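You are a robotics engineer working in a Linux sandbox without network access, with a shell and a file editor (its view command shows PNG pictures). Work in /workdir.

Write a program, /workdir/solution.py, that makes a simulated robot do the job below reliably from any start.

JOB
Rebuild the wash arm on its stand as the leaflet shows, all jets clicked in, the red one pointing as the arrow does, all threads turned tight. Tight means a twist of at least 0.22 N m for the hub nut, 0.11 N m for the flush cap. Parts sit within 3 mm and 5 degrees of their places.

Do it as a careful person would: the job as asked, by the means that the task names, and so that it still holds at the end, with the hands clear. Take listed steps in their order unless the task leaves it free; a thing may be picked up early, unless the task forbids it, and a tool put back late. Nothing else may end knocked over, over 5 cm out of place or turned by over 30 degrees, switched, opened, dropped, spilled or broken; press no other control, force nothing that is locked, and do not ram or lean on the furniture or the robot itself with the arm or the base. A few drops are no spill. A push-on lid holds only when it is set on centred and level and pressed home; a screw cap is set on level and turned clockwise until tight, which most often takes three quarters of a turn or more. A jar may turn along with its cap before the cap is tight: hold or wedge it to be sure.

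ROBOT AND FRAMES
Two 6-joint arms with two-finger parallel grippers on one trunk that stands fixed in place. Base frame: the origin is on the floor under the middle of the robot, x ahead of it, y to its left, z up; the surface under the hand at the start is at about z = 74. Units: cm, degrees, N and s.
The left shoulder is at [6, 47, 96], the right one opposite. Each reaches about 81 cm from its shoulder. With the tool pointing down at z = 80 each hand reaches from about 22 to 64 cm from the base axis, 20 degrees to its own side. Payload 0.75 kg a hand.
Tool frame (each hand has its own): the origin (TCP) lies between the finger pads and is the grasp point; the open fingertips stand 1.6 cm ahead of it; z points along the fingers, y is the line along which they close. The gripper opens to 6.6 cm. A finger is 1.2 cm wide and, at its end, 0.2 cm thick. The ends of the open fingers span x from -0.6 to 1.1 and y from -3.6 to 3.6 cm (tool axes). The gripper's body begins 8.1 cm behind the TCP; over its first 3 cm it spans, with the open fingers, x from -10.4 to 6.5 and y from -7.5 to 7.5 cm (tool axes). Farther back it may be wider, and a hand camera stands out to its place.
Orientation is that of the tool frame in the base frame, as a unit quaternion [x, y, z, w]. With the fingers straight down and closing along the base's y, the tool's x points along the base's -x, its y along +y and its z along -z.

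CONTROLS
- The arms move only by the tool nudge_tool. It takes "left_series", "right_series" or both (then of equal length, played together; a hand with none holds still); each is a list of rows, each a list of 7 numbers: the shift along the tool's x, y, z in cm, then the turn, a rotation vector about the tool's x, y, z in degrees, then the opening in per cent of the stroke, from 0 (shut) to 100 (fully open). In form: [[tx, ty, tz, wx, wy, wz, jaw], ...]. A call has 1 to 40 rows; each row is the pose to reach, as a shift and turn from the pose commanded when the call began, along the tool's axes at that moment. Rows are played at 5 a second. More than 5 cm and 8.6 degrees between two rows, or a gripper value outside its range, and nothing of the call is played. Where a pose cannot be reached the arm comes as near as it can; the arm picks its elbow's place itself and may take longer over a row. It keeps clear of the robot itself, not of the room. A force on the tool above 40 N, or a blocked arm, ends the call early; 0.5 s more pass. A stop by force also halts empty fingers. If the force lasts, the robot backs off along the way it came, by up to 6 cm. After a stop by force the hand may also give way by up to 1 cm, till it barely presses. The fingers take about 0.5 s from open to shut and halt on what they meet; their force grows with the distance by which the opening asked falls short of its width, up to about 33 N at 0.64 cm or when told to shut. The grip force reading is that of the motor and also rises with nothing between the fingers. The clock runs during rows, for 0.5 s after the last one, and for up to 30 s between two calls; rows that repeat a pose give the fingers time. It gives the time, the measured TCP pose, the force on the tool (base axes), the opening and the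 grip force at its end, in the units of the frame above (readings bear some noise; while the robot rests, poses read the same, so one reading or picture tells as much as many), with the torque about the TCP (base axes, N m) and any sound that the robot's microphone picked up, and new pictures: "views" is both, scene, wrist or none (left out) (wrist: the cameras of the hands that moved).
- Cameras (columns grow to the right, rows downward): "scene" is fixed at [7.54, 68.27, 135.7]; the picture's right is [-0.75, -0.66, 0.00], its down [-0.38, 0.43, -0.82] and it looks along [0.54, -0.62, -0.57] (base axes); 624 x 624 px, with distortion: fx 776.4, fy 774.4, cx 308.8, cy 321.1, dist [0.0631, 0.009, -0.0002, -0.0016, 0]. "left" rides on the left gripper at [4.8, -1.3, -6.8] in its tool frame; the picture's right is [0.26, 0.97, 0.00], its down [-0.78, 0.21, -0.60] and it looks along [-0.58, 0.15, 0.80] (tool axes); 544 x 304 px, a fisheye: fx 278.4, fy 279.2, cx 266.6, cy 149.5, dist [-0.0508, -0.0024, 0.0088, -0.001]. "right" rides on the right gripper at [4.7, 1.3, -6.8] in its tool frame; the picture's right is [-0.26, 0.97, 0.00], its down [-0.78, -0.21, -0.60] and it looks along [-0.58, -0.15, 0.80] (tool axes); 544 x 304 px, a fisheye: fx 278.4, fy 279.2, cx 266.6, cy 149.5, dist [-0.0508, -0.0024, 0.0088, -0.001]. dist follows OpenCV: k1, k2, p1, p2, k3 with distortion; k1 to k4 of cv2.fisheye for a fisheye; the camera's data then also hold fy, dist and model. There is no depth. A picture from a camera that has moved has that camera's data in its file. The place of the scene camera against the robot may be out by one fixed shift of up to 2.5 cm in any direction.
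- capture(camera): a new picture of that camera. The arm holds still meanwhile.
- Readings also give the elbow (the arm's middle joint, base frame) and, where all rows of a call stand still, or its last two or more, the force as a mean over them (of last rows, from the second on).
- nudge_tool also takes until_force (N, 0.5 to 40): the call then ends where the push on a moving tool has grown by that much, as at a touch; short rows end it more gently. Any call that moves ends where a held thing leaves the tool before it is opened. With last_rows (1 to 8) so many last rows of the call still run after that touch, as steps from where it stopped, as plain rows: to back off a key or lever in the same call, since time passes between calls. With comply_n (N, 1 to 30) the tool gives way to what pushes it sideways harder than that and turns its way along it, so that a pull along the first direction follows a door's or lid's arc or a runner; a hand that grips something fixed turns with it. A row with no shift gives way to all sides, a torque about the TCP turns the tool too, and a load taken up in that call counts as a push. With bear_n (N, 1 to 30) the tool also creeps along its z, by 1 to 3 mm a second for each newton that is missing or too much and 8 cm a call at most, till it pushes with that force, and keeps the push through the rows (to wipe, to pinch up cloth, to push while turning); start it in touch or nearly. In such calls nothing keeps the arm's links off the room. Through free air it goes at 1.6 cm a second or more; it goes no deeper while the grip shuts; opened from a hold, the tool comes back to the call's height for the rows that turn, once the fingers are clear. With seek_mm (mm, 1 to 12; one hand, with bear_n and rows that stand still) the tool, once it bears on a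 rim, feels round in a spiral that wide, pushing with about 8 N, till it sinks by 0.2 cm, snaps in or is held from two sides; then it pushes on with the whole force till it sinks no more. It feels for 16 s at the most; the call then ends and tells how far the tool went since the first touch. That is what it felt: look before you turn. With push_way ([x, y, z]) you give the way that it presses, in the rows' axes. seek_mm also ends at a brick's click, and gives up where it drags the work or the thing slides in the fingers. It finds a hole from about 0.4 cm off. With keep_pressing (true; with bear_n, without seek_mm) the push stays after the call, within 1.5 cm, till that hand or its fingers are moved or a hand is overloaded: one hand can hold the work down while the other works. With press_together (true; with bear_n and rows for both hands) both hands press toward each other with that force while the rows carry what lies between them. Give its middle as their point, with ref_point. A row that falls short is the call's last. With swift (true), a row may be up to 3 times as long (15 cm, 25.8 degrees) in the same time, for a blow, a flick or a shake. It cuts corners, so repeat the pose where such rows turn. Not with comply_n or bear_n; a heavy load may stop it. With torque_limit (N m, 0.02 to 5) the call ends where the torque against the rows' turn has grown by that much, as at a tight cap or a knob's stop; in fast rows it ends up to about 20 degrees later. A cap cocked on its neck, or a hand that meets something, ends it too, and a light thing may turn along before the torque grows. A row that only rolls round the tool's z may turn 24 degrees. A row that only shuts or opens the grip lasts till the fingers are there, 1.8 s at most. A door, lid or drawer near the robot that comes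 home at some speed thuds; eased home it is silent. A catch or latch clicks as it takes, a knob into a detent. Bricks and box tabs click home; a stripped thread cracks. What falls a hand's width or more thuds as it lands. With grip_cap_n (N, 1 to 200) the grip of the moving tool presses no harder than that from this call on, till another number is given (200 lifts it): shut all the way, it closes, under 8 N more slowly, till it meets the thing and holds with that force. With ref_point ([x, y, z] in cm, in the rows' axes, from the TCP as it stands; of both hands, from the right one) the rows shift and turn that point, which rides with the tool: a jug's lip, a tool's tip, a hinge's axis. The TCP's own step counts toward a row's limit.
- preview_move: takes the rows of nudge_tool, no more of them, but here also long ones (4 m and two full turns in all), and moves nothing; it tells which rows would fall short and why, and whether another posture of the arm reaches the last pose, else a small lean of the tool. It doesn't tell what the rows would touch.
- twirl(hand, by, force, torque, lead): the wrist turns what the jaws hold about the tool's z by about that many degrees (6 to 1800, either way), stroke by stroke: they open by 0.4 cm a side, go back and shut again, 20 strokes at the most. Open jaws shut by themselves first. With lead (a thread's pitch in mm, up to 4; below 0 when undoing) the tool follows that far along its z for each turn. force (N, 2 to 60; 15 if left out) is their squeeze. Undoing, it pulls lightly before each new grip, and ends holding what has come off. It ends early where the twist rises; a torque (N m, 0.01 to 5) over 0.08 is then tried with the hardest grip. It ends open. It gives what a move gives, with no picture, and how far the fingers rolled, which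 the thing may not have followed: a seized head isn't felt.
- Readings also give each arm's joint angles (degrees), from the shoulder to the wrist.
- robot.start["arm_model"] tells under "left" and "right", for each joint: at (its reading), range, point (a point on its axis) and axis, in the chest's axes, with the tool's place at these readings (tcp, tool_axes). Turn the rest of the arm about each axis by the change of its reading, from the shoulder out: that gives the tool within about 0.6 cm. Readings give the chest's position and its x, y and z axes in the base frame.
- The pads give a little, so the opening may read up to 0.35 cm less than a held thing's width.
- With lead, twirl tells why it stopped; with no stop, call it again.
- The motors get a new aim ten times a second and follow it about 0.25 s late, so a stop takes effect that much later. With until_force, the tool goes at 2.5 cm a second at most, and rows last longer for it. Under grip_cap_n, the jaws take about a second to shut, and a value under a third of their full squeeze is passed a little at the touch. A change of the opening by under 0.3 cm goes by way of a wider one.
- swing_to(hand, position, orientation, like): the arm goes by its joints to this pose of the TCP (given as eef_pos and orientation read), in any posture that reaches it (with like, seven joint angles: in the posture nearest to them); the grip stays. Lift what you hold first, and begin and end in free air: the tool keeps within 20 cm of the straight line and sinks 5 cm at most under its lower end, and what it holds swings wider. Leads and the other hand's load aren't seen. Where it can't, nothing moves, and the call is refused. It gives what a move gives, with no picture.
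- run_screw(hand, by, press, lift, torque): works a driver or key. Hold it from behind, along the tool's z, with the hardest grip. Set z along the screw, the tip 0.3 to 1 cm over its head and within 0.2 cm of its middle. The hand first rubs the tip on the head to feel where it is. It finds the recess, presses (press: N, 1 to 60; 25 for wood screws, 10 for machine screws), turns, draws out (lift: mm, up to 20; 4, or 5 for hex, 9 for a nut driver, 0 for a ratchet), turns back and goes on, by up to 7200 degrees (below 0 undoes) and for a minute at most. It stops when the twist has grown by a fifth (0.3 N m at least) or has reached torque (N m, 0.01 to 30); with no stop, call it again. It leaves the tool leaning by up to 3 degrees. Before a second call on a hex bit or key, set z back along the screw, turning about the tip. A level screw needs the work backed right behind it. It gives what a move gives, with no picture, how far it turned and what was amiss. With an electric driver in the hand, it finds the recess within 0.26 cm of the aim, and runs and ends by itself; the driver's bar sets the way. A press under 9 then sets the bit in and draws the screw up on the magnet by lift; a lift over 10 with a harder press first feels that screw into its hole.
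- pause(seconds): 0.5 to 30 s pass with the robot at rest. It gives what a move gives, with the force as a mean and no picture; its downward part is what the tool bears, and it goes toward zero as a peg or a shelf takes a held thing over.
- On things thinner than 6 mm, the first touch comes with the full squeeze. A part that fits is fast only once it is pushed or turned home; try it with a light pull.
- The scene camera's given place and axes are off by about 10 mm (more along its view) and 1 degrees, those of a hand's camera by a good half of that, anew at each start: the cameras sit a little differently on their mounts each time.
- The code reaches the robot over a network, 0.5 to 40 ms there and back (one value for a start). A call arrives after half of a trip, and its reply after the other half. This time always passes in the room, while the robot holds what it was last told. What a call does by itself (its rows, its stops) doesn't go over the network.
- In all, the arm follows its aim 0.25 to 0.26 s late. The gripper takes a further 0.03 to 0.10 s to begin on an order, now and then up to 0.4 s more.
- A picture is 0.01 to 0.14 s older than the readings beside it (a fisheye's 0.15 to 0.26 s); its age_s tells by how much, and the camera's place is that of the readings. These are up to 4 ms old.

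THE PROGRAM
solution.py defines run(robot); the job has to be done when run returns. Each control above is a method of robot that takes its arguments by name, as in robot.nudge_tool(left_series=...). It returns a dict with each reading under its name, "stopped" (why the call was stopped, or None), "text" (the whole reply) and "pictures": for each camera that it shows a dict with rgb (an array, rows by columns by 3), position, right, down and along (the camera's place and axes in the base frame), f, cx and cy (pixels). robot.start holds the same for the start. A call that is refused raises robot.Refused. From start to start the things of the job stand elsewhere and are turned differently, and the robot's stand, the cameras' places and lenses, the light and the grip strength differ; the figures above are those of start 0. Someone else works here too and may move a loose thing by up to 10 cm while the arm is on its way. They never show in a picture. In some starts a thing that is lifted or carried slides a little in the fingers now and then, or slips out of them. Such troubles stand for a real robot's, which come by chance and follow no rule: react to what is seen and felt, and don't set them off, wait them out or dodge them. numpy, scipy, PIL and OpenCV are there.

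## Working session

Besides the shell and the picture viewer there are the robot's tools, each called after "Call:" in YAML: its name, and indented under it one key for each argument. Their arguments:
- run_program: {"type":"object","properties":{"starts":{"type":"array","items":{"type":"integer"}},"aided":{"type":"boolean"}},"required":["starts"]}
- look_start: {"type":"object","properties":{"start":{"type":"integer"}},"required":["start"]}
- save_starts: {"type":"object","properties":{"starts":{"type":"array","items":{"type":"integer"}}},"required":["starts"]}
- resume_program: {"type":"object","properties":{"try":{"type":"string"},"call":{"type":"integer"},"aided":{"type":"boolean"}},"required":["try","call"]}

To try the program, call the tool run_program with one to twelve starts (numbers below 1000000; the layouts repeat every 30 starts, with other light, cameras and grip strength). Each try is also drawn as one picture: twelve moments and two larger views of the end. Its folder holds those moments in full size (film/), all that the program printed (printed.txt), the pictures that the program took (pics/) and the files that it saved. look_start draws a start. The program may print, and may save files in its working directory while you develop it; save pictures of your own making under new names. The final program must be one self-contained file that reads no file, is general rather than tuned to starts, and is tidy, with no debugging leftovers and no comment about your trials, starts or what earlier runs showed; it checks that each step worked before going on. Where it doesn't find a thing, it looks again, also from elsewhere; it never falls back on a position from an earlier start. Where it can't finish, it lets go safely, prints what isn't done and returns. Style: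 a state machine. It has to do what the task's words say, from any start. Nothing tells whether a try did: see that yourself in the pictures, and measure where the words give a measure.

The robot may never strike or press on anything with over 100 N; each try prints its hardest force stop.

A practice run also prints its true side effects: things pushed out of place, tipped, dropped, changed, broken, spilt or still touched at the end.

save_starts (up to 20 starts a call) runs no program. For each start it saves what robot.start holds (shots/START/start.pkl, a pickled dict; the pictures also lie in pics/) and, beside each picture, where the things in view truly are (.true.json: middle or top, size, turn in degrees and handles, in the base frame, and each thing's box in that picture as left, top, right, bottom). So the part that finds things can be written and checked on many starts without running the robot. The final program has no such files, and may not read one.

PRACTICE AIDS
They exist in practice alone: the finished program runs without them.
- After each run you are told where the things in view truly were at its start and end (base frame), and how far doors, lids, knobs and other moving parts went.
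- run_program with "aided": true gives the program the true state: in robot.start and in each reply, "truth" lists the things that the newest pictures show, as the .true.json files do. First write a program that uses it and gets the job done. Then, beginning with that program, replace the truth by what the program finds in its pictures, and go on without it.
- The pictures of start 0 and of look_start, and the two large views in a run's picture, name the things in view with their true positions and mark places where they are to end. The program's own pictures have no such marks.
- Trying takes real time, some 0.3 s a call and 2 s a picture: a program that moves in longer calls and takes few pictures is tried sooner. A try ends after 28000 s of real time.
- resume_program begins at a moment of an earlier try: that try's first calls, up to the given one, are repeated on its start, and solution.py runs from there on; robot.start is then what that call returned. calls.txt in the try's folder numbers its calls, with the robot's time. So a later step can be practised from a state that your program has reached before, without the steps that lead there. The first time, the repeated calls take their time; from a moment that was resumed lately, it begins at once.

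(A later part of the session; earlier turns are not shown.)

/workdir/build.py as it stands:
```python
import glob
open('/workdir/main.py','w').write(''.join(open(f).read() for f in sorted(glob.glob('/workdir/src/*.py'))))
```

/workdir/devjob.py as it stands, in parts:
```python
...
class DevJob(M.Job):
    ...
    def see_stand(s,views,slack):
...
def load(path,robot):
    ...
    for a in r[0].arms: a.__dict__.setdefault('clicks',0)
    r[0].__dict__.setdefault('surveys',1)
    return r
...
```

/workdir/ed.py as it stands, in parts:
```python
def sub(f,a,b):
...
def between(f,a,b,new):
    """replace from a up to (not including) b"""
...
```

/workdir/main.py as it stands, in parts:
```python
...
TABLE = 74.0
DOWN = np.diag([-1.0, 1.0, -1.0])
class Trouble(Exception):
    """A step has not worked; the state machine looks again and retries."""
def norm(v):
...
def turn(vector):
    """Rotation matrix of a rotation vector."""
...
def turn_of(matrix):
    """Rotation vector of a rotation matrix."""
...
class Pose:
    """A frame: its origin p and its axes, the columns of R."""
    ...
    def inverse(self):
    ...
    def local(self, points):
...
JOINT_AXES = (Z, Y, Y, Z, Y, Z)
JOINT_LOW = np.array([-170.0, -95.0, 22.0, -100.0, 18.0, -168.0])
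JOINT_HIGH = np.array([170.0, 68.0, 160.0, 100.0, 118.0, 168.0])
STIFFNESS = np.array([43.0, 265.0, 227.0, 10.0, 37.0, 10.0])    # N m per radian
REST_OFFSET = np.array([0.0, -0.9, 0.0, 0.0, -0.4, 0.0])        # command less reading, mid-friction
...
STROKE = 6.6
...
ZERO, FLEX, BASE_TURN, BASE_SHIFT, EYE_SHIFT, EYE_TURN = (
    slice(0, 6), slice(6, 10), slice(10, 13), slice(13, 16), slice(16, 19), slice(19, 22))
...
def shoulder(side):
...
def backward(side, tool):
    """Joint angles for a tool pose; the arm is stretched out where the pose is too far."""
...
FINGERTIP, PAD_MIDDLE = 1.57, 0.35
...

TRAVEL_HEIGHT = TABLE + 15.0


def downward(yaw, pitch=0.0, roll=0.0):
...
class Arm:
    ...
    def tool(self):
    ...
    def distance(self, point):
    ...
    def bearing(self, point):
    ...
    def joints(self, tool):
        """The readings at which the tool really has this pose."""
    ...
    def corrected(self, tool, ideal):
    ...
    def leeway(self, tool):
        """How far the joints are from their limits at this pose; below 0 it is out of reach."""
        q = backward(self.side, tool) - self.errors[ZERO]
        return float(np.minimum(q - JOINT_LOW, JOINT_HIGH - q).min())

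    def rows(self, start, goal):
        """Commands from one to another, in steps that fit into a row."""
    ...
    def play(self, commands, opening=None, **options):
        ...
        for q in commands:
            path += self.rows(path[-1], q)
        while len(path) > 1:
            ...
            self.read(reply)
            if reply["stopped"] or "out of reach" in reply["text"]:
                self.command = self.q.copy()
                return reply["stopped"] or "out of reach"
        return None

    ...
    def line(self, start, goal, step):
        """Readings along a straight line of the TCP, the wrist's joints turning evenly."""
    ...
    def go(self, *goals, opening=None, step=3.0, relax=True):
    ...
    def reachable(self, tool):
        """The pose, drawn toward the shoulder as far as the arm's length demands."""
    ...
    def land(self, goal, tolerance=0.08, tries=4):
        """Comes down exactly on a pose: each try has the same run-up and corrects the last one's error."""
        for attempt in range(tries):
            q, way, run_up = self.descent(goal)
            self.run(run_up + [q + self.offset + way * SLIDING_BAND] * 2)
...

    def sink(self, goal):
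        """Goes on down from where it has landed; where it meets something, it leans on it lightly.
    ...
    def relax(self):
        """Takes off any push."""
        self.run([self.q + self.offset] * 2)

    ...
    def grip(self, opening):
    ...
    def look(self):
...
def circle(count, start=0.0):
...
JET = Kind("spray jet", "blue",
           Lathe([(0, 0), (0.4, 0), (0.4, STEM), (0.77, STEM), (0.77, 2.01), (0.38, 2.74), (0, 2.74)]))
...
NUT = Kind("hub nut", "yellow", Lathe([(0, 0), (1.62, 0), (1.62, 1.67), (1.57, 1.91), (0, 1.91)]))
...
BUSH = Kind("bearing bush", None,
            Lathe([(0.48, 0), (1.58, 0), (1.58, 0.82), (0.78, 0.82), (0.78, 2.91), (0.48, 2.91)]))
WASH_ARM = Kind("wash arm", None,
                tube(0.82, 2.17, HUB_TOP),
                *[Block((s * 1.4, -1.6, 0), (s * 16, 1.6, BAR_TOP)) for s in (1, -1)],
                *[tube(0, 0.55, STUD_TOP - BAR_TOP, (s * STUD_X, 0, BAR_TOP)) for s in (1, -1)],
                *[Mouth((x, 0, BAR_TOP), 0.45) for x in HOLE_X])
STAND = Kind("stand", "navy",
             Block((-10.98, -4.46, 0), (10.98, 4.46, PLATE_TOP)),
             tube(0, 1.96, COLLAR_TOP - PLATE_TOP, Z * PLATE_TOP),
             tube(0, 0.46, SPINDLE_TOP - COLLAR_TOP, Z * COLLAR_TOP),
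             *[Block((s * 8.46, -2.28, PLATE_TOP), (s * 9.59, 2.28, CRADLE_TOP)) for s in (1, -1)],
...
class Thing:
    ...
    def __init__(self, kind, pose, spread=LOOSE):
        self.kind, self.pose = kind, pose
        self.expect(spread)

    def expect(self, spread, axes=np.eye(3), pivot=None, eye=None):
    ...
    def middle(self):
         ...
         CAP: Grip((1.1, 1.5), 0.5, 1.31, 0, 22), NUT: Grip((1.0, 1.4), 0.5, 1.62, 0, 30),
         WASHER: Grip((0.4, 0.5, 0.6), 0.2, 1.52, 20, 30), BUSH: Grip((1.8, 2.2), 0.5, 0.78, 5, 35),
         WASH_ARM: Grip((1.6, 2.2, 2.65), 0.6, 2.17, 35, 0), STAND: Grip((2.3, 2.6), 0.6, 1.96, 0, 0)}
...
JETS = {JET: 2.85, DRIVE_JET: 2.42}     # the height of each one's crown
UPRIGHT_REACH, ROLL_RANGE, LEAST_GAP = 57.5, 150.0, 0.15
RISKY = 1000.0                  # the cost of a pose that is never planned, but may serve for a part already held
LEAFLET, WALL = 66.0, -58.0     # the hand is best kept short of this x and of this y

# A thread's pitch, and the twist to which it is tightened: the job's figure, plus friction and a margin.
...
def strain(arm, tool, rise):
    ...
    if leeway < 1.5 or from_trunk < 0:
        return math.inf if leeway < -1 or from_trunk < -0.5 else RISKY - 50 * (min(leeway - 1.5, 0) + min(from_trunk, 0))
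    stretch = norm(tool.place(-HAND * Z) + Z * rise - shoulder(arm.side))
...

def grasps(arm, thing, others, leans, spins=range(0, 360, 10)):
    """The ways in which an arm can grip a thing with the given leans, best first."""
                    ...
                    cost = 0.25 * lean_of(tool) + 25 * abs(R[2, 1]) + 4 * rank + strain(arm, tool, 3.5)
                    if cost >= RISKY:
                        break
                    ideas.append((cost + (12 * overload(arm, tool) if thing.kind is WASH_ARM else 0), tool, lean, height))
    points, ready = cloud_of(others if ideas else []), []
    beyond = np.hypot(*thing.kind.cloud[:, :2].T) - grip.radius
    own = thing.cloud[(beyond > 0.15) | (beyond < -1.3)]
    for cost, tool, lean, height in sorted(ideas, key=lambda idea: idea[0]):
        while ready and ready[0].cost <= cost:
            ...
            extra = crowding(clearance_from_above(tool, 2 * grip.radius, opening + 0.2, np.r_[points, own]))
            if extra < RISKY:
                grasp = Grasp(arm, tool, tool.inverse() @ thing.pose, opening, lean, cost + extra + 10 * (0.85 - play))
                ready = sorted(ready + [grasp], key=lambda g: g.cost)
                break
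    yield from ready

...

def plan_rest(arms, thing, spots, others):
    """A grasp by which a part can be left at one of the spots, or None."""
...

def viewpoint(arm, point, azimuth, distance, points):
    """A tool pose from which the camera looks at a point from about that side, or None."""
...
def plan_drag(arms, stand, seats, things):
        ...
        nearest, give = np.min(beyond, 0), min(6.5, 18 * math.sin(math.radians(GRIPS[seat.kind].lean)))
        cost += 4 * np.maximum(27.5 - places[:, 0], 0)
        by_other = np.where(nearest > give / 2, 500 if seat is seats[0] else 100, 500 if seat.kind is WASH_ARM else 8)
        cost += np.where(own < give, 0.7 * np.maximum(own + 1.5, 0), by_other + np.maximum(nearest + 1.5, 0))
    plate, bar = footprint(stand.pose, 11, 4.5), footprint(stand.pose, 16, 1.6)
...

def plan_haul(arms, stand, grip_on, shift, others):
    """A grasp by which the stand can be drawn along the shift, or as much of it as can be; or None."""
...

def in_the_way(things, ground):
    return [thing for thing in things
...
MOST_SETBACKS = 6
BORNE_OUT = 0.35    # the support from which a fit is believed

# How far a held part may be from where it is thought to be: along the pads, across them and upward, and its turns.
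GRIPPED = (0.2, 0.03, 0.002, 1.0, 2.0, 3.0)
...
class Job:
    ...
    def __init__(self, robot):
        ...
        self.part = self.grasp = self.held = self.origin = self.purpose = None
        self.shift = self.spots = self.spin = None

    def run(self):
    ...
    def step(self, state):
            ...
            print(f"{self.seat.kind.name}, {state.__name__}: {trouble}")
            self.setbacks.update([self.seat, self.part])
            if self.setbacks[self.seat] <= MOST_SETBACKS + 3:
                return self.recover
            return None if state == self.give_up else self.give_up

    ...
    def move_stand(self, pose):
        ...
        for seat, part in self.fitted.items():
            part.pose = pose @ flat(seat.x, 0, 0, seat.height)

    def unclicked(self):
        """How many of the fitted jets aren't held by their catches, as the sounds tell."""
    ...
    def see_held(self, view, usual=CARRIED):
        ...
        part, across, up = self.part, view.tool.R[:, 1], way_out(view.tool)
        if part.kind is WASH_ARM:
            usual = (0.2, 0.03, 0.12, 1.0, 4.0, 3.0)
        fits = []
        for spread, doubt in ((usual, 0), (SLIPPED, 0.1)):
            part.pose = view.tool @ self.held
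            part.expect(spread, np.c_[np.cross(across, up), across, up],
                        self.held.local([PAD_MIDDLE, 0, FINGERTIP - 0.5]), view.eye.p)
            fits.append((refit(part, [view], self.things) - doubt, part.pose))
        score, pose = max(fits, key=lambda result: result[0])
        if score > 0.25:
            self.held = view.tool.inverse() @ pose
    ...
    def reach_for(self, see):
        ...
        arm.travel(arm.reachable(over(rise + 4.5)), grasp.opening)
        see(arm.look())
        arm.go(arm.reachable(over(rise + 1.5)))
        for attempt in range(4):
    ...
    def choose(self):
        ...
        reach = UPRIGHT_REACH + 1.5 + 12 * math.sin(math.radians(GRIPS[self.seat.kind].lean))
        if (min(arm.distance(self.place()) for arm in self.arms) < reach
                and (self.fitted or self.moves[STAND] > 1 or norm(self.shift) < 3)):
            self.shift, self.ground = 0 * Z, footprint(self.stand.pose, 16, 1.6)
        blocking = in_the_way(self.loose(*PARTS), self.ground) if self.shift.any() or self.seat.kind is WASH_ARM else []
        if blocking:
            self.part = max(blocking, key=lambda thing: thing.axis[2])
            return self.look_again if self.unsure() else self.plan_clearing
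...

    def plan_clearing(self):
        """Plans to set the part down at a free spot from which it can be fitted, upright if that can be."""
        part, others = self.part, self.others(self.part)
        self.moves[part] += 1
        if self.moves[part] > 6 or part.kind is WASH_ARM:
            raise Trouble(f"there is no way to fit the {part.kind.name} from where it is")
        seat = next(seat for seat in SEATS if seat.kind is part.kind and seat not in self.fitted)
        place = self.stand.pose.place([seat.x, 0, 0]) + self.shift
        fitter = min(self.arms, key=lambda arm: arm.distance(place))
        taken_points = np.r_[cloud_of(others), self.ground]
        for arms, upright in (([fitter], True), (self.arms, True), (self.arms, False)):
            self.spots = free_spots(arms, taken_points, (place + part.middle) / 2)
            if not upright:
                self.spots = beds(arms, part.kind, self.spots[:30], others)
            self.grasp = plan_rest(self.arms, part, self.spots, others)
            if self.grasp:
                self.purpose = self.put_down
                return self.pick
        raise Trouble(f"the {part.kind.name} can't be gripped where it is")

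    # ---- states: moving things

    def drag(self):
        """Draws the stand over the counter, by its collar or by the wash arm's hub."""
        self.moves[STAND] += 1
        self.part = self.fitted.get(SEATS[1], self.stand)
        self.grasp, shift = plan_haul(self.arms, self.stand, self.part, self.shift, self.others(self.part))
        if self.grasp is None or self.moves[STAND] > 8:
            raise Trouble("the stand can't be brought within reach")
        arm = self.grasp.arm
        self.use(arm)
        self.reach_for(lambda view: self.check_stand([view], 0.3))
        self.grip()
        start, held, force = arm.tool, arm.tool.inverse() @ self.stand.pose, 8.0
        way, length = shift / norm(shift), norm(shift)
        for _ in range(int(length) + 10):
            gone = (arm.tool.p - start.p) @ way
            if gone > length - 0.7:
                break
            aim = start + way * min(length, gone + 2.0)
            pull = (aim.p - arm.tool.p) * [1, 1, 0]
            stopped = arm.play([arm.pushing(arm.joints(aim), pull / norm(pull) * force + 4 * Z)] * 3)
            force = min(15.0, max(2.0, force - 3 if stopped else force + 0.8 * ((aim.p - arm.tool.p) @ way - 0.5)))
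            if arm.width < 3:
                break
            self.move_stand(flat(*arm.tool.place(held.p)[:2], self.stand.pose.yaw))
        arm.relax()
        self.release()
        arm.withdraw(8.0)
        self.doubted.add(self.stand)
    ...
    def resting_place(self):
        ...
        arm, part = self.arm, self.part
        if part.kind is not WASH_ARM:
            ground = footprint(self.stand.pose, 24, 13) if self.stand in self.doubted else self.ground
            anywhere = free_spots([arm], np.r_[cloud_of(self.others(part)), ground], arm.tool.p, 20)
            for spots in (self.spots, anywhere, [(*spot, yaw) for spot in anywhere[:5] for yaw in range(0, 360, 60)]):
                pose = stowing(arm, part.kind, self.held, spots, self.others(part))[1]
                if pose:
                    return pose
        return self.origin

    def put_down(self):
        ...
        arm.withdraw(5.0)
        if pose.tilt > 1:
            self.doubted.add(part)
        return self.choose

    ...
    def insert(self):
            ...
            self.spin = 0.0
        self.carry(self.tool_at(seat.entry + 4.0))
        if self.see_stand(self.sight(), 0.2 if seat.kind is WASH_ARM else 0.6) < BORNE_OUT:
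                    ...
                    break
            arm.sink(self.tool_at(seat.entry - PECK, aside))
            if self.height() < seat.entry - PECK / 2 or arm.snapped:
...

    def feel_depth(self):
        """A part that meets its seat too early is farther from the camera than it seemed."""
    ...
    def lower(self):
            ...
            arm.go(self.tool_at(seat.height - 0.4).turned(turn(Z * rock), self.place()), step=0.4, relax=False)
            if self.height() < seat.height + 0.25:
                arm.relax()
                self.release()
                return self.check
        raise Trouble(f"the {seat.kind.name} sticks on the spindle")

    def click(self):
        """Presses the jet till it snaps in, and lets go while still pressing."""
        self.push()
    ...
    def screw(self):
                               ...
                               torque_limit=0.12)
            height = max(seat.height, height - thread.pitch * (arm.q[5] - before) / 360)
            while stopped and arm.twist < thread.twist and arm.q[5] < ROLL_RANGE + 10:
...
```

```bash
cd /workdir; python3 - <<'E'
from ed import *
sub('a','''JOINT_LOW = np.array([-170.0, -95.0, 22.0, -100.0, 18.0, -168.0])
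JOINT_HIGH = np.array([170.0, 68.0, 160.0, 100.0, 118.0, 168.0])
''','''JOINT_LOW = np.array([-170.0, -95.0, 22.0, -100.0, 16.0, -168.0])      # the range that plans keep to
JOINT_HIGH = np.array([170.0, 68.0, 160.0, 100.0, 118.0, 168.0])
COMMAND_LOW = np.array([-174.0, -103.0, 17.0, -174.0, -104.0, -174.0])  # the range that commands keep to
COMMAND_HIGH = np.array([174.0, 69.7, 177.0, 174.0, 125.0, 174.0])
''')
sub('c','''TRAVEL_HEIGHT = TABLE + 15.0
''','''TRAVEL_HEIGHT = TABLE + 15.0
OUT_OF_REACH = "out of reach"
''')
sub('c','''        q = backward(self.side, tool) - self.errors[ZERO]
        return float(np.minimum(q - JOINT_LOW, JOINT_HIGH - q).min())
''','''        def margin(q):
            return float(np.minimum(q - JOINT_LOW, JOINT_HIGH - q).min())
        ideal = backward(self.side, tool)
        rough = margin(ideal - self.errors[ZERO])
        return rough if abs(rough) > 3.5 else margin(self.corrected(tool, ideal))
''')
sub('c','''            path += self.rows(path[-1], q)''','''            path += self.rows(path[-1], np.clip(q, COMMAND_LOW, COMMAND_HIGH))''')
sub('c','''            if reply["stopped"] or "out of reach" in reply["text"]:
                self.command = self.q.copy()
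                return reply["stopped"] or "out of reach"''','''            if reply["stopped"] or OUT_OF_REACH in reply["text"]:
                self.command = self.q.copy()
                return reply["stopped"] or OUT_OF_REACH''')
sub('c','''        for attempt in range(tries):
            q, way, run_up''','''        if self.leeway(goal) < -4:
            raise Trouble(f"the place is out of the {self.side} arm's reach")
        for attempt in range(tries):
            q, way, run_up''')
sub('c','''        self.run([self.q + self.offset] * 2)''','''        self.play([self.q + self.offset] * 2)''')
sub('e','''        self.kind, self.pose = kind, pose
        self.expect(spread)''','''        self.kind, self.pose = kind, pose
        self.missed = []    # the tool's axes in grasps that failed
        self.expect(spread)''')
sub('g','BUSH: Grip((1.8, 2.2), ','BUSH: Grip((1.8, 2.2, 2.45), ')
sub('g','''UPRIGHT_REACH, ROLL_RANGE, LEAST_GAP = 57.5, 150.0, 0.15
RISKY = 1000.0                  # the cost of a pose that is never planned, but may serve for a part already held
''','''UPRIGHT_REACH, ROLL_RANGE, LEAST_GAP = 57.5, 150.0, 0.15
NEAREST_SEAT = 21.5             # nearer than this x the hand meets the trunk
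RISKY = 1000.0                  # the cost of a pose that serves only where there is no other
''')
sub('g','leeway < -1 or from_trunk','leeway < -2 or from_trunk')
sub('g','''def grasps(arm, thing, others, leans, spins=range(0, 360, 10)):''','''def grasps(arm, thing, others, leans, spins=range(0, 360, 10), most=RISKY):''')
sub('g','''                    if cost >= RISKY:
                        break
                    ideas.append((cost + (12 * overload(arm, tool) if thing.kind is WASH_ARM else 0), tool, lean, height))
''','''                    if cost == math.inf and (arm.leeway(tool) > 0 or arm.leeway(tool) < -4):
                        break
                    if cost < most:
                        cost += sum(12 for missed in thing.missed if norm(turn_of(R @ missed.T)) < 25)
                        ideas.append((cost + (12 * overload(arm, tool) if thing.kind is WASH_ARM else 0), tool, lean))
''')
sub('g','for cost, tool, lean, height in sorted(ideas','for cost, tool, lean in sorted(ideas')
sub('g','''            if extra < RISKY:
                grasp = Grasp(arm, tool, tool.inverse() @ thing.pose, opening, lean, cost + extra + 10 * (0.85 - play))
                ready = sorted(ready + [grasp], key=lambda g: g.cost)
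                break
''','''            if extra < most:
                grasp = Grasp(arm, tool, tool.inverse() @ thing.pose, opening, lean, cost + extra + 10 * (0.85 - play))
                ready = sorted(ready + [grasp], key=lambda g: g.cost)
            if extra < RISKY:
                break
''')
between('g','def plan_rest(','def viewpoint(','''def plan_rest(arms, thing, spots, others, most):
    """A grasp by which a part can be left at one of the spots, or None."""
    best, upright = (most, None), all(len(spot) == 2 for spot in spots)
    sizes = LEANS[LEANS <= 50 + GRIPS[thing.kind].rights] if upright else LEANS[LEANS >= 40]
    for arm, size, sign in itertools.product(arms, sizes, (1, -1)):
        for grasp in itertools.islice(grasps(arm, thing, others, [sign * size], most=most), 2 if size or sign > 0 else 0):
            if grasp.cost < best[0]:
                cost, pose = stowing(arm, thing.kind, grasp.held, spots, others)
                best = min(best, (grasp.cost + cost if pose else most, grasp), key=lambda option: option[0])
    return best[1]


def hinders(points, grasp):
    return clearance_from_above(grasp.tool, 0, grasp.opening + 0.2, points) < min(0.4, over_counter(grasp.tool, STROKE))


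''')
sub('g','''        cost += 4 * np.maximum(27.5 - places[:, 0], 0)
''','''        cost += 4 * np.maximum(27.5 - places[:, 0], 0)
        cost += (places[:, 0] < NEAREST_SEAT + 1) * (500 if seat is seats[0] else 100)
''')
sub('g','''def plan_haul(''','''def plan_dodge(arms, stand, points, grasp, things):
    """The shortest shift of the stand, whose points these are, that makes room for a grasp; or None."""
    plate, fixed = footprint(stand.pose, 11, 4.5), cKDTree(cloud_of(things)[:, :2])
    least_gap = min(1.0, fixed.query(plate[:, :2])[0].min() - 0.2)
    for length, way in itertools.product(range(4, 15, 2), circle(16)):
        path = np.vstack([plate + way * gone for gone in range(length + 1)])
        if (path[:, 0].min() > COUNTER[0, 0] - 1 and fixed.query(path[:, :2])[0].min() > least_gap
                and min(arm.distance(stand.middle + way * length) for arm in arms) < UPRIGHT_REACH + 5
                and not any(hinders(points + way * gone, grasp) for gone in (length - 2, length))):
            return way * length
    return None


def plan_haul(''')

sub('h','''        self.shift = self.spots = self.spin = None
''','''        self.shift = self.spots = self.spin = self.freed = None
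''')
sub('h','''            self.setbacks.update([self.seat, self.part])
''','''            self.setbacks.update([self.seat, self.part])
            if state == self.pick:
                self.part.missed.append(self.grasp.tool.R)
''')
sub('h','''        see(arm.look())
        arm.go(arm.reachable(over(rise + 1.5)))''','''        if arm.tool.local(part.cloud)[:, 0].min() < PICTURE_TOP:
            see(arm.look())
        arm.go(arm.reachable(over(rise + 1.5)))''')
sub('h','''BORNE_OUT = 0.35    # the support from which a fit is believed
''','''BORNE_OUT = 0.35    # the support from which a fit is believed
PICTURE_TOP = 1.6   # of what begins beyond this x of the tool, the camera sees too little
''')
sub('h','''        if (min(arm.distance(self.place()) for arm in self.arms) < reach
''','''        if (min(arm.distance(self.place()) for arm in self.arms) < reach and self.place()[0] > NEAREST_SEAT
''')
sub('h','''        if blocking:
''','''        if self.shift.any() and self.freed in self.loose(*PARTS):
            blocking = [self.freed]
        if blocking:
''')
between('h','    def plan_clearing(self):','    # ---- states: moving things','''    def plan_clearing(self):
        """Plans to set the part down where it can be fitted from, or first to move what keeps the hand from it."""
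        part = self.part
        self.moves[part] += 1
        if self.moves[part] > 8 or part.kind is WASH_ARM:
            raise Trouble(f"there is no way to fit the {part.kind.name} from where it is")
        self.purpose, assembly = self.put_down, [self.stand, *self.fitted.values()]
        neighbours = [thing for thing in self.loose(*PARTS) if thing is not part and self.moves[thing] <= self.moves[part]]
        for most in (RISKY, 3 * RISKY):
            if self.plan_move(self.others(part), most):
                return self.pick
            if self.plan_move(self.others(part, *neighbours), most):
                self.part = min(neighbours, key=lambda thing: (not hinders(thing.cloud, self.grasp),
                                                               norm(thing.middle - part.middle)))
                self.moves[self.part] += 1
                return self.plan_clearing
            if self.plan_move(self.others(part, *assembly), most):
                shift = plan_dodge(self.arms, self.stand, cloud_of(assembly), self.grasp, self.others(*assembly))
                if shift is not None:
                    self.shift, self.freed = shift, part
                    return self.drag
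        raise Trouble(f"the {part.kind.name} can't be gripped where it is")

    def plan_move(self, obstacles, most):
        """Chooses a grasp and free spots for the part, to stand upright if that can be. Gives the grasp or None."""
        part = self.part
        seat = next(seat for seat in SEATS if seat.kind is part.kind and seat not in self.fitted)
        place = self.stand.pose.place([seat.x, 0, 0]) + self.shift
        fitter = min(self.arms, key=lambda arm: arm.distance(place))
        taken_points = np.r_[cloud_of(self.others(part)), self.ground]
        for arms, upright in (([fitter], True), (self.arms, True), (self.arms, False)):
            self.spots = free_spots(arms, taken_points, (place + part.middle) / 2)
            if not upright:
                self.spots = beds(arms, part.kind, self.spots[:30], obstacles) if part.pose.tilt > 40 else []
            self.grasp = plan_rest(self.arms, part, self.spots, obstacles, most) if self.spots else None
            if self.grasp:
                break
        return self.grasp

''')
sub('h','''        part.pose = pose
        self.release()
''','''        part.pose, self.freed = pose, None
        self.release()
''')
between('h','        self.carry(self.tool_at(seat.entry + 4.0))','            arm.sink(self.tool_at(seat.entry - PECK','''        self.line_up()
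        for away, aside in ASIDES:
            aside = turn(Z * arm.bearing(self.place())) @ [away, aside, 0]
            self.hover(aside)
''')
sub('h','''    def feel_depth(self):''','''    def line_up(self):
        """Sights the stand from over the seat. The wash arm would hide it, so that is held to one side."""
        arm, seat, across = self.arm, self.seat, self.stand.pose.R[:, 1]
        beside = across * np.sign(across @ (shoulder(arm.side) - self.place())) * 6.0 * (seat.kind is WASH_ARM)
        self.carry(self.tool_at(seat.entry + 4.0, beside))
        if self.see_stand(self.sight(), 0.6) < BORNE_OUT:
            arm.go(arm.reachable(self.tool_at(seat.entry + 8.0, beside)))
            self.check_stand(self.sight(), 0.6)
        arm.go(arm.reachable(self.tool_at(seat.entry + 4.0)), arm.reachable(self.tool_at(seat.entry + 2.0)))

    def hover(self, aside):
        """Holds the part just over its seat, till the pictures show it in line."""
        arm, seat = self.arm, self.seat
        play = 0.15 if seat.kind is WASH_ARM else 0.07
        for _ in range(4):
            arm.land(self.tool_at(seat.entry + HOVER, aside), 0.7 * play)
            views = self.sight()
            if seat.kind is not WASH_ARM:
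                self.check_stand(views, 0.15, least=0.2)
            if norm((self.tool_at(seat.entry + HOVER, aside).place(self.held.p) - arm.tool.place(self.held.p))[:2]) < play:
                break

    def feel_depth(self):''')
sub('h','''            if self.height() < seat.height + 0.25:
                arm.relax()
                self.release()
                return self.check
        raise Trouble(f"the {seat.kind.name} sticks on the spindle")
''','''            if self.height() < seat.height + 0.25:
                break
        if self.height() > seat.height + 0.8:
            raise Trouble(f"the {seat.kind.name} sticks on the spindle")
        arm.relax()
        self.release()
        return self.check
''')
sub('h','''            height = max(seat.height, height - thread.pitch''','''            if stopped == OUT_OF_REACH:
                raise Trouble(f"the hand has no room to turn the {seat.kind.name}")
            height = max(seat.height, height - thread.pitch''')
sub('/devjob.py'[1:],'''    r[0].__dict__.setdefault('surveys',1)''','''    r[0].__dict__.setdefault('surveys',1); r[0].__dict__.setdefault('freed',None)
    for t in r[0].things: t.__dict__.setdefault('missed',[])''')
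E
python3 build.py; cat > t44.py <<'E'
from t43 import *
for run,n,kind,at in (('036_start177',761,JET,(60,-1)),('036_start179',163,BUSH,(68,8)),('036_start172',400,NUT,(44,13)),('036_start170',116,BUSH,(74,35))):
    job=snap(run,n); job.part=min(job.loose(kind),key=lambda t:norm(t.middle[:2]-at)); job.doubted=set(); t=time.time()
    st=job.choose()
    for k in range(4):
        st=st()
        if st in(job.pick,job.drag): break
    g=job.grasp; print(run,st.__name__,job.part.kind.name,g.arm.side,g.lean,round(g.cost),g.arm.joints(g.tool).round(1),job.shift,'%.0fs'%(time.time()-t))
E
export OMP_NUM_THREADS=1 OPENBLAS_NUM_THREADS=1; python3 t44.py
```

```text
036_start177 pick spray jet left 45.0 42 [ -40.4   66.4   46.9  -11.1   21.7 -165.1] [0. 0. 0.] 1sTraceback (most recent call last):
  File "/workdir/t44.py", line 6, in <module>
    st=st()
  File "/workdir/main.py", line 2078, in plan_clearing
    raise Trouble(f"the {part.kind.name} can't be gripped where it is")
main.Trouble: the bearing bush can't be gripped where it is
```

```bash
cd /workdir; export OMP_NUM_THREADS=1 OPENBLAS_NUM_THREADS=1; cat > t45.py <<'E'
from t43 import *
job=snap('036_start179',163); part=job.loose(BUSH)[0]; grip=GRIPS[BUSH]; arm=job.arms[0]; others=job.others(part); print(arm.errors.round(2)); rows=[]
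for lean in (-52.5,-50,-47.5,-45,-42.5,42.5,45,47.5,50):
  best=[]
  for spin in range(0,360,5):
    Rr=part.pose.R@turn(Z*spin)@turn(Y*lean)@DOWN
    for h in (2.2,2.45,2.7):
        tool=Pose(part.pose.place(Z*h)-Rr@[PAD_MIDDLE,0,FINGERTIP-grip.beyond],Rr)
        best.append((round(arm.leeway(tool),1),spin,h,arm.joints(tool).round(1).tolist(),round(over_counter(tool,3),2),min((round(clearance_from_above(tool,1.56,2.7,t.cloud),2),t.kind.name) for t in others) if arm.leeway(tool)>-3 else 0))
  print(lean); [print('  ',b) for b in sorted(best,reverse=True)[:2]]
E
python3 t45.py | sed 's/np.float64//g'
```

```text
[-0.15  0.68 -0.05  1.8   1.89  0.84 -0.02  0.02 -0.   -0.13  0.15 -0.58 -0.02 -0.06 -0.03 -0.13  0.49 -0.1   0.27 -0.65 -0.06 -0.68]
-52.5
   (0.9, 5, 2.7, [-35.5, 66.1, 48.8, 42.5, 16.9, -54.4], (1.49), ((-1.31), 'wash arm'))
   (0.8, 5, 2.45, [-35.5, 66.5, 48.6, 42.8, 16.8, -54.7], (1.24), ((-1.46), 'wash arm'))
-50
   (1.3, 340, 2.7, [-28.4, 66.7, 46.3, -36.3, 19.5, 41.4], (1.96), ((-1.28), 'wash arm'))
   (1.1, 5, 2.7, [-35.3, 66.9, 45.8, 33.0, 20.2, -44.8], (1.96), ((-1.09), 'wash arm'))
-47.5
   (1.6, 355, 2.7, [-32.5, 66.4, 45.4, 5.5, 18.9, -10.6], (2.28), ((-1.28), 'wash arm'))
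   (1.6, 350, 2.7, [-31.2, 66.4, 45.5, -7.8, 18.8, 6.1], (2.28), ((-1.29), 'wash arm'))
-45
   (0.3, 355, 2.7, [-32.5, 67.7, 41.4, 3.7, 24.1, -8.8], (2.28), ((-1.28), 'wash arm'))
   (0.3, 350, 2.7, [-31.2, 67.7, 41.5, -6.4, 24.0, 4.7], (2.28), ((-1.29), 'wash arm'))
-42.5
   (-1.5, 355, 2.7, [-32.4, 69.5, 36.4, 2.5, 29.7, -7.6], (2.28), ((-1.28), 'wash arm'))
   (-1.5, 350, 2.7, [-31.2, 69.5, 36.5, -5.5, 29.6, 3.8], (2.28), ((-1.29), 'wash arm'))
42.5
   (-0.5, 165, 2.7, [-30.0, 68.5, 39.5, -14.1, 28.4, -164.1], (1.87), ((-1.18), 'wash arm'))
   (-0.6, 180, 2.7, [-33.7, 68.6, 39.1, 10.9, 28.8, 160.4], (1.87), ((-1.18), 'wash arm'))
45
   (0.9, 165, 2.7, [-29.9, 67.1, 43.8, -17.2, 23.3, -161.0], (1.25), ((-1.61), 'wash arm'))
   (0.8, 180, 2.7, [-33.8, 67.2, 43.5, 14.2, 23.7, 157.1], (1.25), ((-1.61), 'wash arm'))
47.5
   (2.0, 165, 2.7, [-29.8, 66.0, 47.3, -21.6, 18.6, -156.5], (0.64), ((-2.07), 'wash arm'))
   (1.9, 180, 2.7, [-33.9, 66.1, 47.0, 18.9, 19.1, 152.4], (0.64), ((-2.01), 'wash arm'))
50
   (1.9, 160, 2.7, [-28.3, 66.1, 48.6, -39.2, 18.1, -135.5], (0.03), ((-2.48), 'wash arm'))
   (1.7, 185, 2.7, [-35.4, 66.3, 48.1, 35.8, 18.9, 132.1], (0.03), ((-2.43), 'wash arm'))
```

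```bash
cd /workdir; python3 - <<'E'
from ed import *
between('g','def plan_dodge(','def in_the_way(','''def plan_dodge(arms, group, grasp, things):
    """The shortest shift of the stand with its load, or of the loose wash arm, that makes room for a grasp; or None."""
    base, slides = group[0], group[0].kind is STAND
    outline = footprint(base.pose, *((11, 4.5) if slides else (16, 2.2)))
    fixed = cKDTree(cloud_of([thing for thing in things if slides or thing.kind not in BOARDS])[:, :2])
    least_gap = min(1.0, fixed.query(outline[:, :2])[0].min() - 0.2) if slides else 1.5
    for length, way in itertools.product(range(4, 21, 2), circle(24)):
        path = np.vstack([outline + way * gone for gone in range(0 if slides else length, length + 1)])
        if (COUNTER[0, 0] - 1 < path[:, 0].min() and path[:, 0].max() < max(LEAFLET, outline[:, 0].max())
                and fixed.query(path[:, :2])[0].min() > least_gap
                and 35 < min(arm.distance(base.middle + way * length) for arm in arms) < UPRIGHT_REACH + 4
                and not any(hinders(cloud_of(group) + way * gone, grasp) for gone in (length - 2, length))):
            return way * length
    return None


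def bedded(pose, boards):
    """The wash arm's pose, raised or lowered till it rests on the counter or on a board."""
    points = pose.local(cloud_of(boards))
    below = points[(abs(points[:, :2]) < (16, 1.8)).all(1), 2]
    return pose + Z * below.max(initial=TABLE - pose.place(WASH_ARM.cloud)[:, 2].min())


def plan_haul(arms, grip_on, shift, others):
    """A grasp by which a thing can be taken along the shift, or as much of it as can be; or None."""
    points = cloud_of([thing for thing in others if abs(grip_on.pose.local(thing.middle)[1]) > 2])
    for share in (1.0, 0.7, 0.4):
        best = (RISKY, None)
        for arm, size in itertools.product(arms, LEANS[LEANS <= 45]):
            for grasp in itertools.islice(grasps(arm, grip_on, others, {size, -size}), 6):
                if grasp.cost < best[0]:
                    path = [grasp.tool + shift * t for t in np.linspace(0, share, 6)[1:]]
                    cost = grasp.cost + max(strain(arm, tool, 3.5) + crowding(clearance(tool, 0, STROKE, points) - 0.5)
                                            for tool in path)
                    best = min(best, (cost, grasp), key=lambda option: option[0])
        if best[1]:
            return best[1], shift * share
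    return None, shift


''')
sub('h','plan_haul(self.arms, self.stand, self.part, self.shift,','plan_haul(self.arms, self.part, self.shift,')
between('h','        self.purpose, assembly = self.put_down','    def plan_move(','''        self.purpose = self.put_down
        neighbours = [thing for thing in self.loose(*PARTS) if thing is not part and self.moves[thing] <= self.moves[part]]
        for most in (RISKY, 3 * RISKY):
            if self.plan_move(self.others(part), most):
                return self.pick
            away = []
            for group in filter(None, (neighbours, self.loose(WASH_ARM), [self.stand, *self.fitted.values()])):
                away += group
                state = self.plan_move(self.others(part, *away), most) and self.make_room(group)
                if state:
                    return state
        raise Trouble(f"the {part.kind.name} can't be gripped where it is")

    def make_room(self, group):
        """The state that takes these things out of the way of the planned grasp, or None."""
        part, grasp = self.part, self.grasp
        if group[0].kind in PARTS:
            self.part = min(group, key=lambda thing: (not hinders(thing.cloud, grasp), norm(thing.middle - part.middle)))
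            self.moves[self.part] += 1
            return self.plan_clearing
        shift = plan_dodge(self.arms, group, grasp, self.others(*group))
        if shift is None:
            return None
        if group[0] is self.stand:
            self.shift, self.freed = shift, part
            return self.drag
        self.grasp, shift = plan_haul(self.arms, group[0], shift, self.others(*group))
        if self.grasp is None:
            return None
        self.part, self.spots = group[0], [bedded(group[0].pose + shift, self.loose(*BOARDS))]
        return self.pick

''')
sub('h','''        if part.kind is not WASH_ARM:
            ground = footprint(self.stand.pose, 24, 13) if self.stand in self.doubted else self.ground
            anywhere = free_spots([arm], np.r_[cloud_of(self.others(part)), ground], arm.tool.p, 20)
            for spots in (self.spots, anywhere, [(*spot, yaw) for spot in anywhere[:5] for yaw in range(0, 360, 60)]):
                pose = stowing(arm, part.kind, self.held, spots, self.others(part))[1]
                if pose:
                    return pose
        return self.origin
''','''        if part.kind is WASH_ARM:
            return self.spots[0] if self.spots else self.origin
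        ground = footprint(self.stand.pose, 24, 13) if self.stand in self.doubted else self.ground
        anywhere = free_spots([arm], np.r_[cloud_of(self.others(part)), ground], arm.tool.p, 20)
        for spots in (self.spots, anywhere, [(*spot, yaw) for spot in anywhere[:5] for yaw in range(0, 360, 60)]):
            pose = stowing(arm, part.kind, self.held, spots, self.others(part))[1]
            if pose:
                return pose
        return self.origin
''')
sub('h','''        if pose.tilt > 1:
            self.doubted.add(part)
        return self.choose''','''        if pose.tilt > 1 or part.kind is WASH_ARM:
            self.doubted.add(part)
        return self.choose''')
sub('t44.py','''round(1),job.shift,''','''round(1),job.shift,job.spots and getattr(job.spots[0],'p',''),''')
E
python3 build.py; export OMP_NUM_THREADS=1 OPENBLAS_NUM_THREADS=1; python3 t44.py
```

```text
036_start177 pick spray jet left 45.0 42 [ -40.4   66.4   46.9  -11.1   21.7 -165.1] [0. 0. 0.]  1s
036_start179 pick wash arm left -5.0 2 [-36.3  42.2  81.3  -4.   55.2 145.7] [0. 0. 0.] [41.   20.9  75.04] 7s
036_start172 drag hub nut left 120.0 11 [-26.8  41.1  97.4 -65.3  42.1 112.4] [-4.76 -3.65  0.  ]  15s
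036_start170 pick bearing bush left -40.0 22 [-12.2  58.8  57.2  18.3  25.1 -27. ] [0. 0. 0.]  1s
```

```bash
cd /workdir; cat solution.py; grep -n "def plan_clearing" -A62 src/h_job.py | head -80
```

```text
import sys; sys.path.insert(0,'/workdir')
from devjob import run
364:    def plan_clearing(self):
365-        """Plans to set the part down where it can be fitted from, or first to move what keeps the hand from it."""
366-        part = self.part
367-        self.moves[part] += 1
368-        if self.moves[part] > 8 or part.kind is WASH_ARM:
369-            raise Trouble(f"there is no way to fit the {part.kind.name} from where it is")
370-        self.purpose = self.put_down
371-        neighbours = [thing for thing in self.loose(*PARTS) if thing is not part and self.moves[thing] <= self.moves[part]]
372-        for most in (RISKY, 3 * RISKY):
373-            if self.plan_move(self.others(part), most):
374-                return self.pick
375-            away = []
376-            for group in filter(None, (neighbours, self.loose(WASH_ARM), [self.stand, *self.fitted.values()])):
377-                away += group
378-                state = self.plan_move(self.others(part, *away), most) and self.make_room(group)
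379-                if state:
380-                    return state
381-        raise Trouble(f"the {part.kind.name} can't be gripped where it is")
382-
383-    def make_room(self, group):
384-        """The state that takes these things out of the way of the planned grasp, or None."""
385-        part, grasp = self.part, self.grasp
386-        if group[0].kind in PARTS:
387-            self.part = min(group, key=lambda thing: (not hinders(thing.cloud, grasp), norm(thing.middle - part.middle)))
388-            self.moves[self.part] += 1
389-            return self.plan_clearing
390-        shift = plan_dodge(self.arms, group, grasp, self.others(*group))
391-        if shift is None:
392-            return None
393-        if group[0] is self.stand:
394-            self.shift, self.freed = shift, part
395-            return self.drag
396-        self.grasp, shift = plan_haul(self.arms, group[0], shift, self.others(*group))
397-        if self.grasp is None:
398-            return None
399-        self.part, self.spots = group[0], [bedded(group[0].pose + shift, self.loose(*BOARDS))]
400-        return self.pick
401-
402-    def plan_move(self, obstacles, most):
403-        """Chooses a grasp and free spots for the part, to stand upright if that can be. Gives the grasp or None."""
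404-        part = self.part
405-        seat = next(seat for seat in SEATS if seat.kind is part.kind and seat not in self.fitted)
406-        place = self.stand.pose.place([seat.x, 0, 0]) + self.shift
407-        fitter = min(self.arms, key=lambda arm: arm.distance(place))
408-        taken_points = np.r_[cloud_of(self.others(part)), self.ground]
409-        for arms, upright in (([fitter], True), (self.arms, True), (self.arms, False)):
410-            self.spots = free_spots(arms, taken_points, (place + part.middle) / 2)
411-            if not upright:
412-                self.spots = beds(arms, part.kind, self.spots[:30], obstacles) if part.pose.tilt > 40 else []
413-            self.grasp = plan_rest(self.arms, part, self.spots, obstacles, most) if self.spots else None
414-            if self.grasp:
415-                break
416-        return self.grasp
417-
418-    # ---- states: moving things
419-
420-    def drag(self):
421-        """Draws the stand over the counter, by its collar or by the wash arm's hub."""
422-        self.moves[STAND] += 1
423-        self.part = self.fitted.get(SEATS[1], self.stand)
424-        self.grasp, shift = plan_haul(self.arms, self.part, self.shift, self.others(self.part))
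425-        if self.grasp is None or self.moves[STAND] > 8:
426-            raise Trouble("the stand can't be brought within reach")
```

```bash
cd /workdir; ls; wc -l src/*.py main.py devjob.py
```

```text
__pycache__
an1.py
an10.py
an11.py
an12.py
an2.py
an3.py
an4.py
an5.py
an6.py
an7.py
an8.py
an9.py
arm0.py
arm1.py
build.py
cal004.pkl
dev.py
dev0.py
devjob.py
dims.pkl
dims.py
e1.py
e2.py
e3.py
e4.py
e5.py
e6.py
e7.py
ed.py
exp1.py
exp2.py
fing.pkl
fs.py
kin.py
main.py
o.sh
off.py
old035.py
old036.py
pics
replay.py
runs
s.sh
sh.py
sh2.py
shots
solution.py
src
src_bak_0300
start0
survey_dev.py
t1.py
t10.py
t11.py
t12.py
t13.py
t14.py
t15.py
t16.py
t17.py
t18.py
t2.py
t20.py
t21.py
t22.py
t23.py
t24.py
t25.py
t26.py
t27.py
t28.py
t29.py
t3.py
t30.py
t31.py
t32.py
t33.py
t34.py
t35.py
t36.py
t37.py
t38.py
t39.py
t4.out
t4.py
t40.py
t41.py
t42.py
t43.py
t44.py
t45.py
t5.py
t6.py
t7.py
t8.py
t9.py
tools.py
v
vis.py
wrapper.py
   175 src/a_base.py
   142 src/b_camera.py
   217 src/c_arm.py
   195 src/d_shapes.py
   323 src/e_fit.py
   273 src/f_find.py
   378 src/g_plan.py
   707 src/h_job.py
  2410 main.py
   107 devjob.py
  4927 total
```

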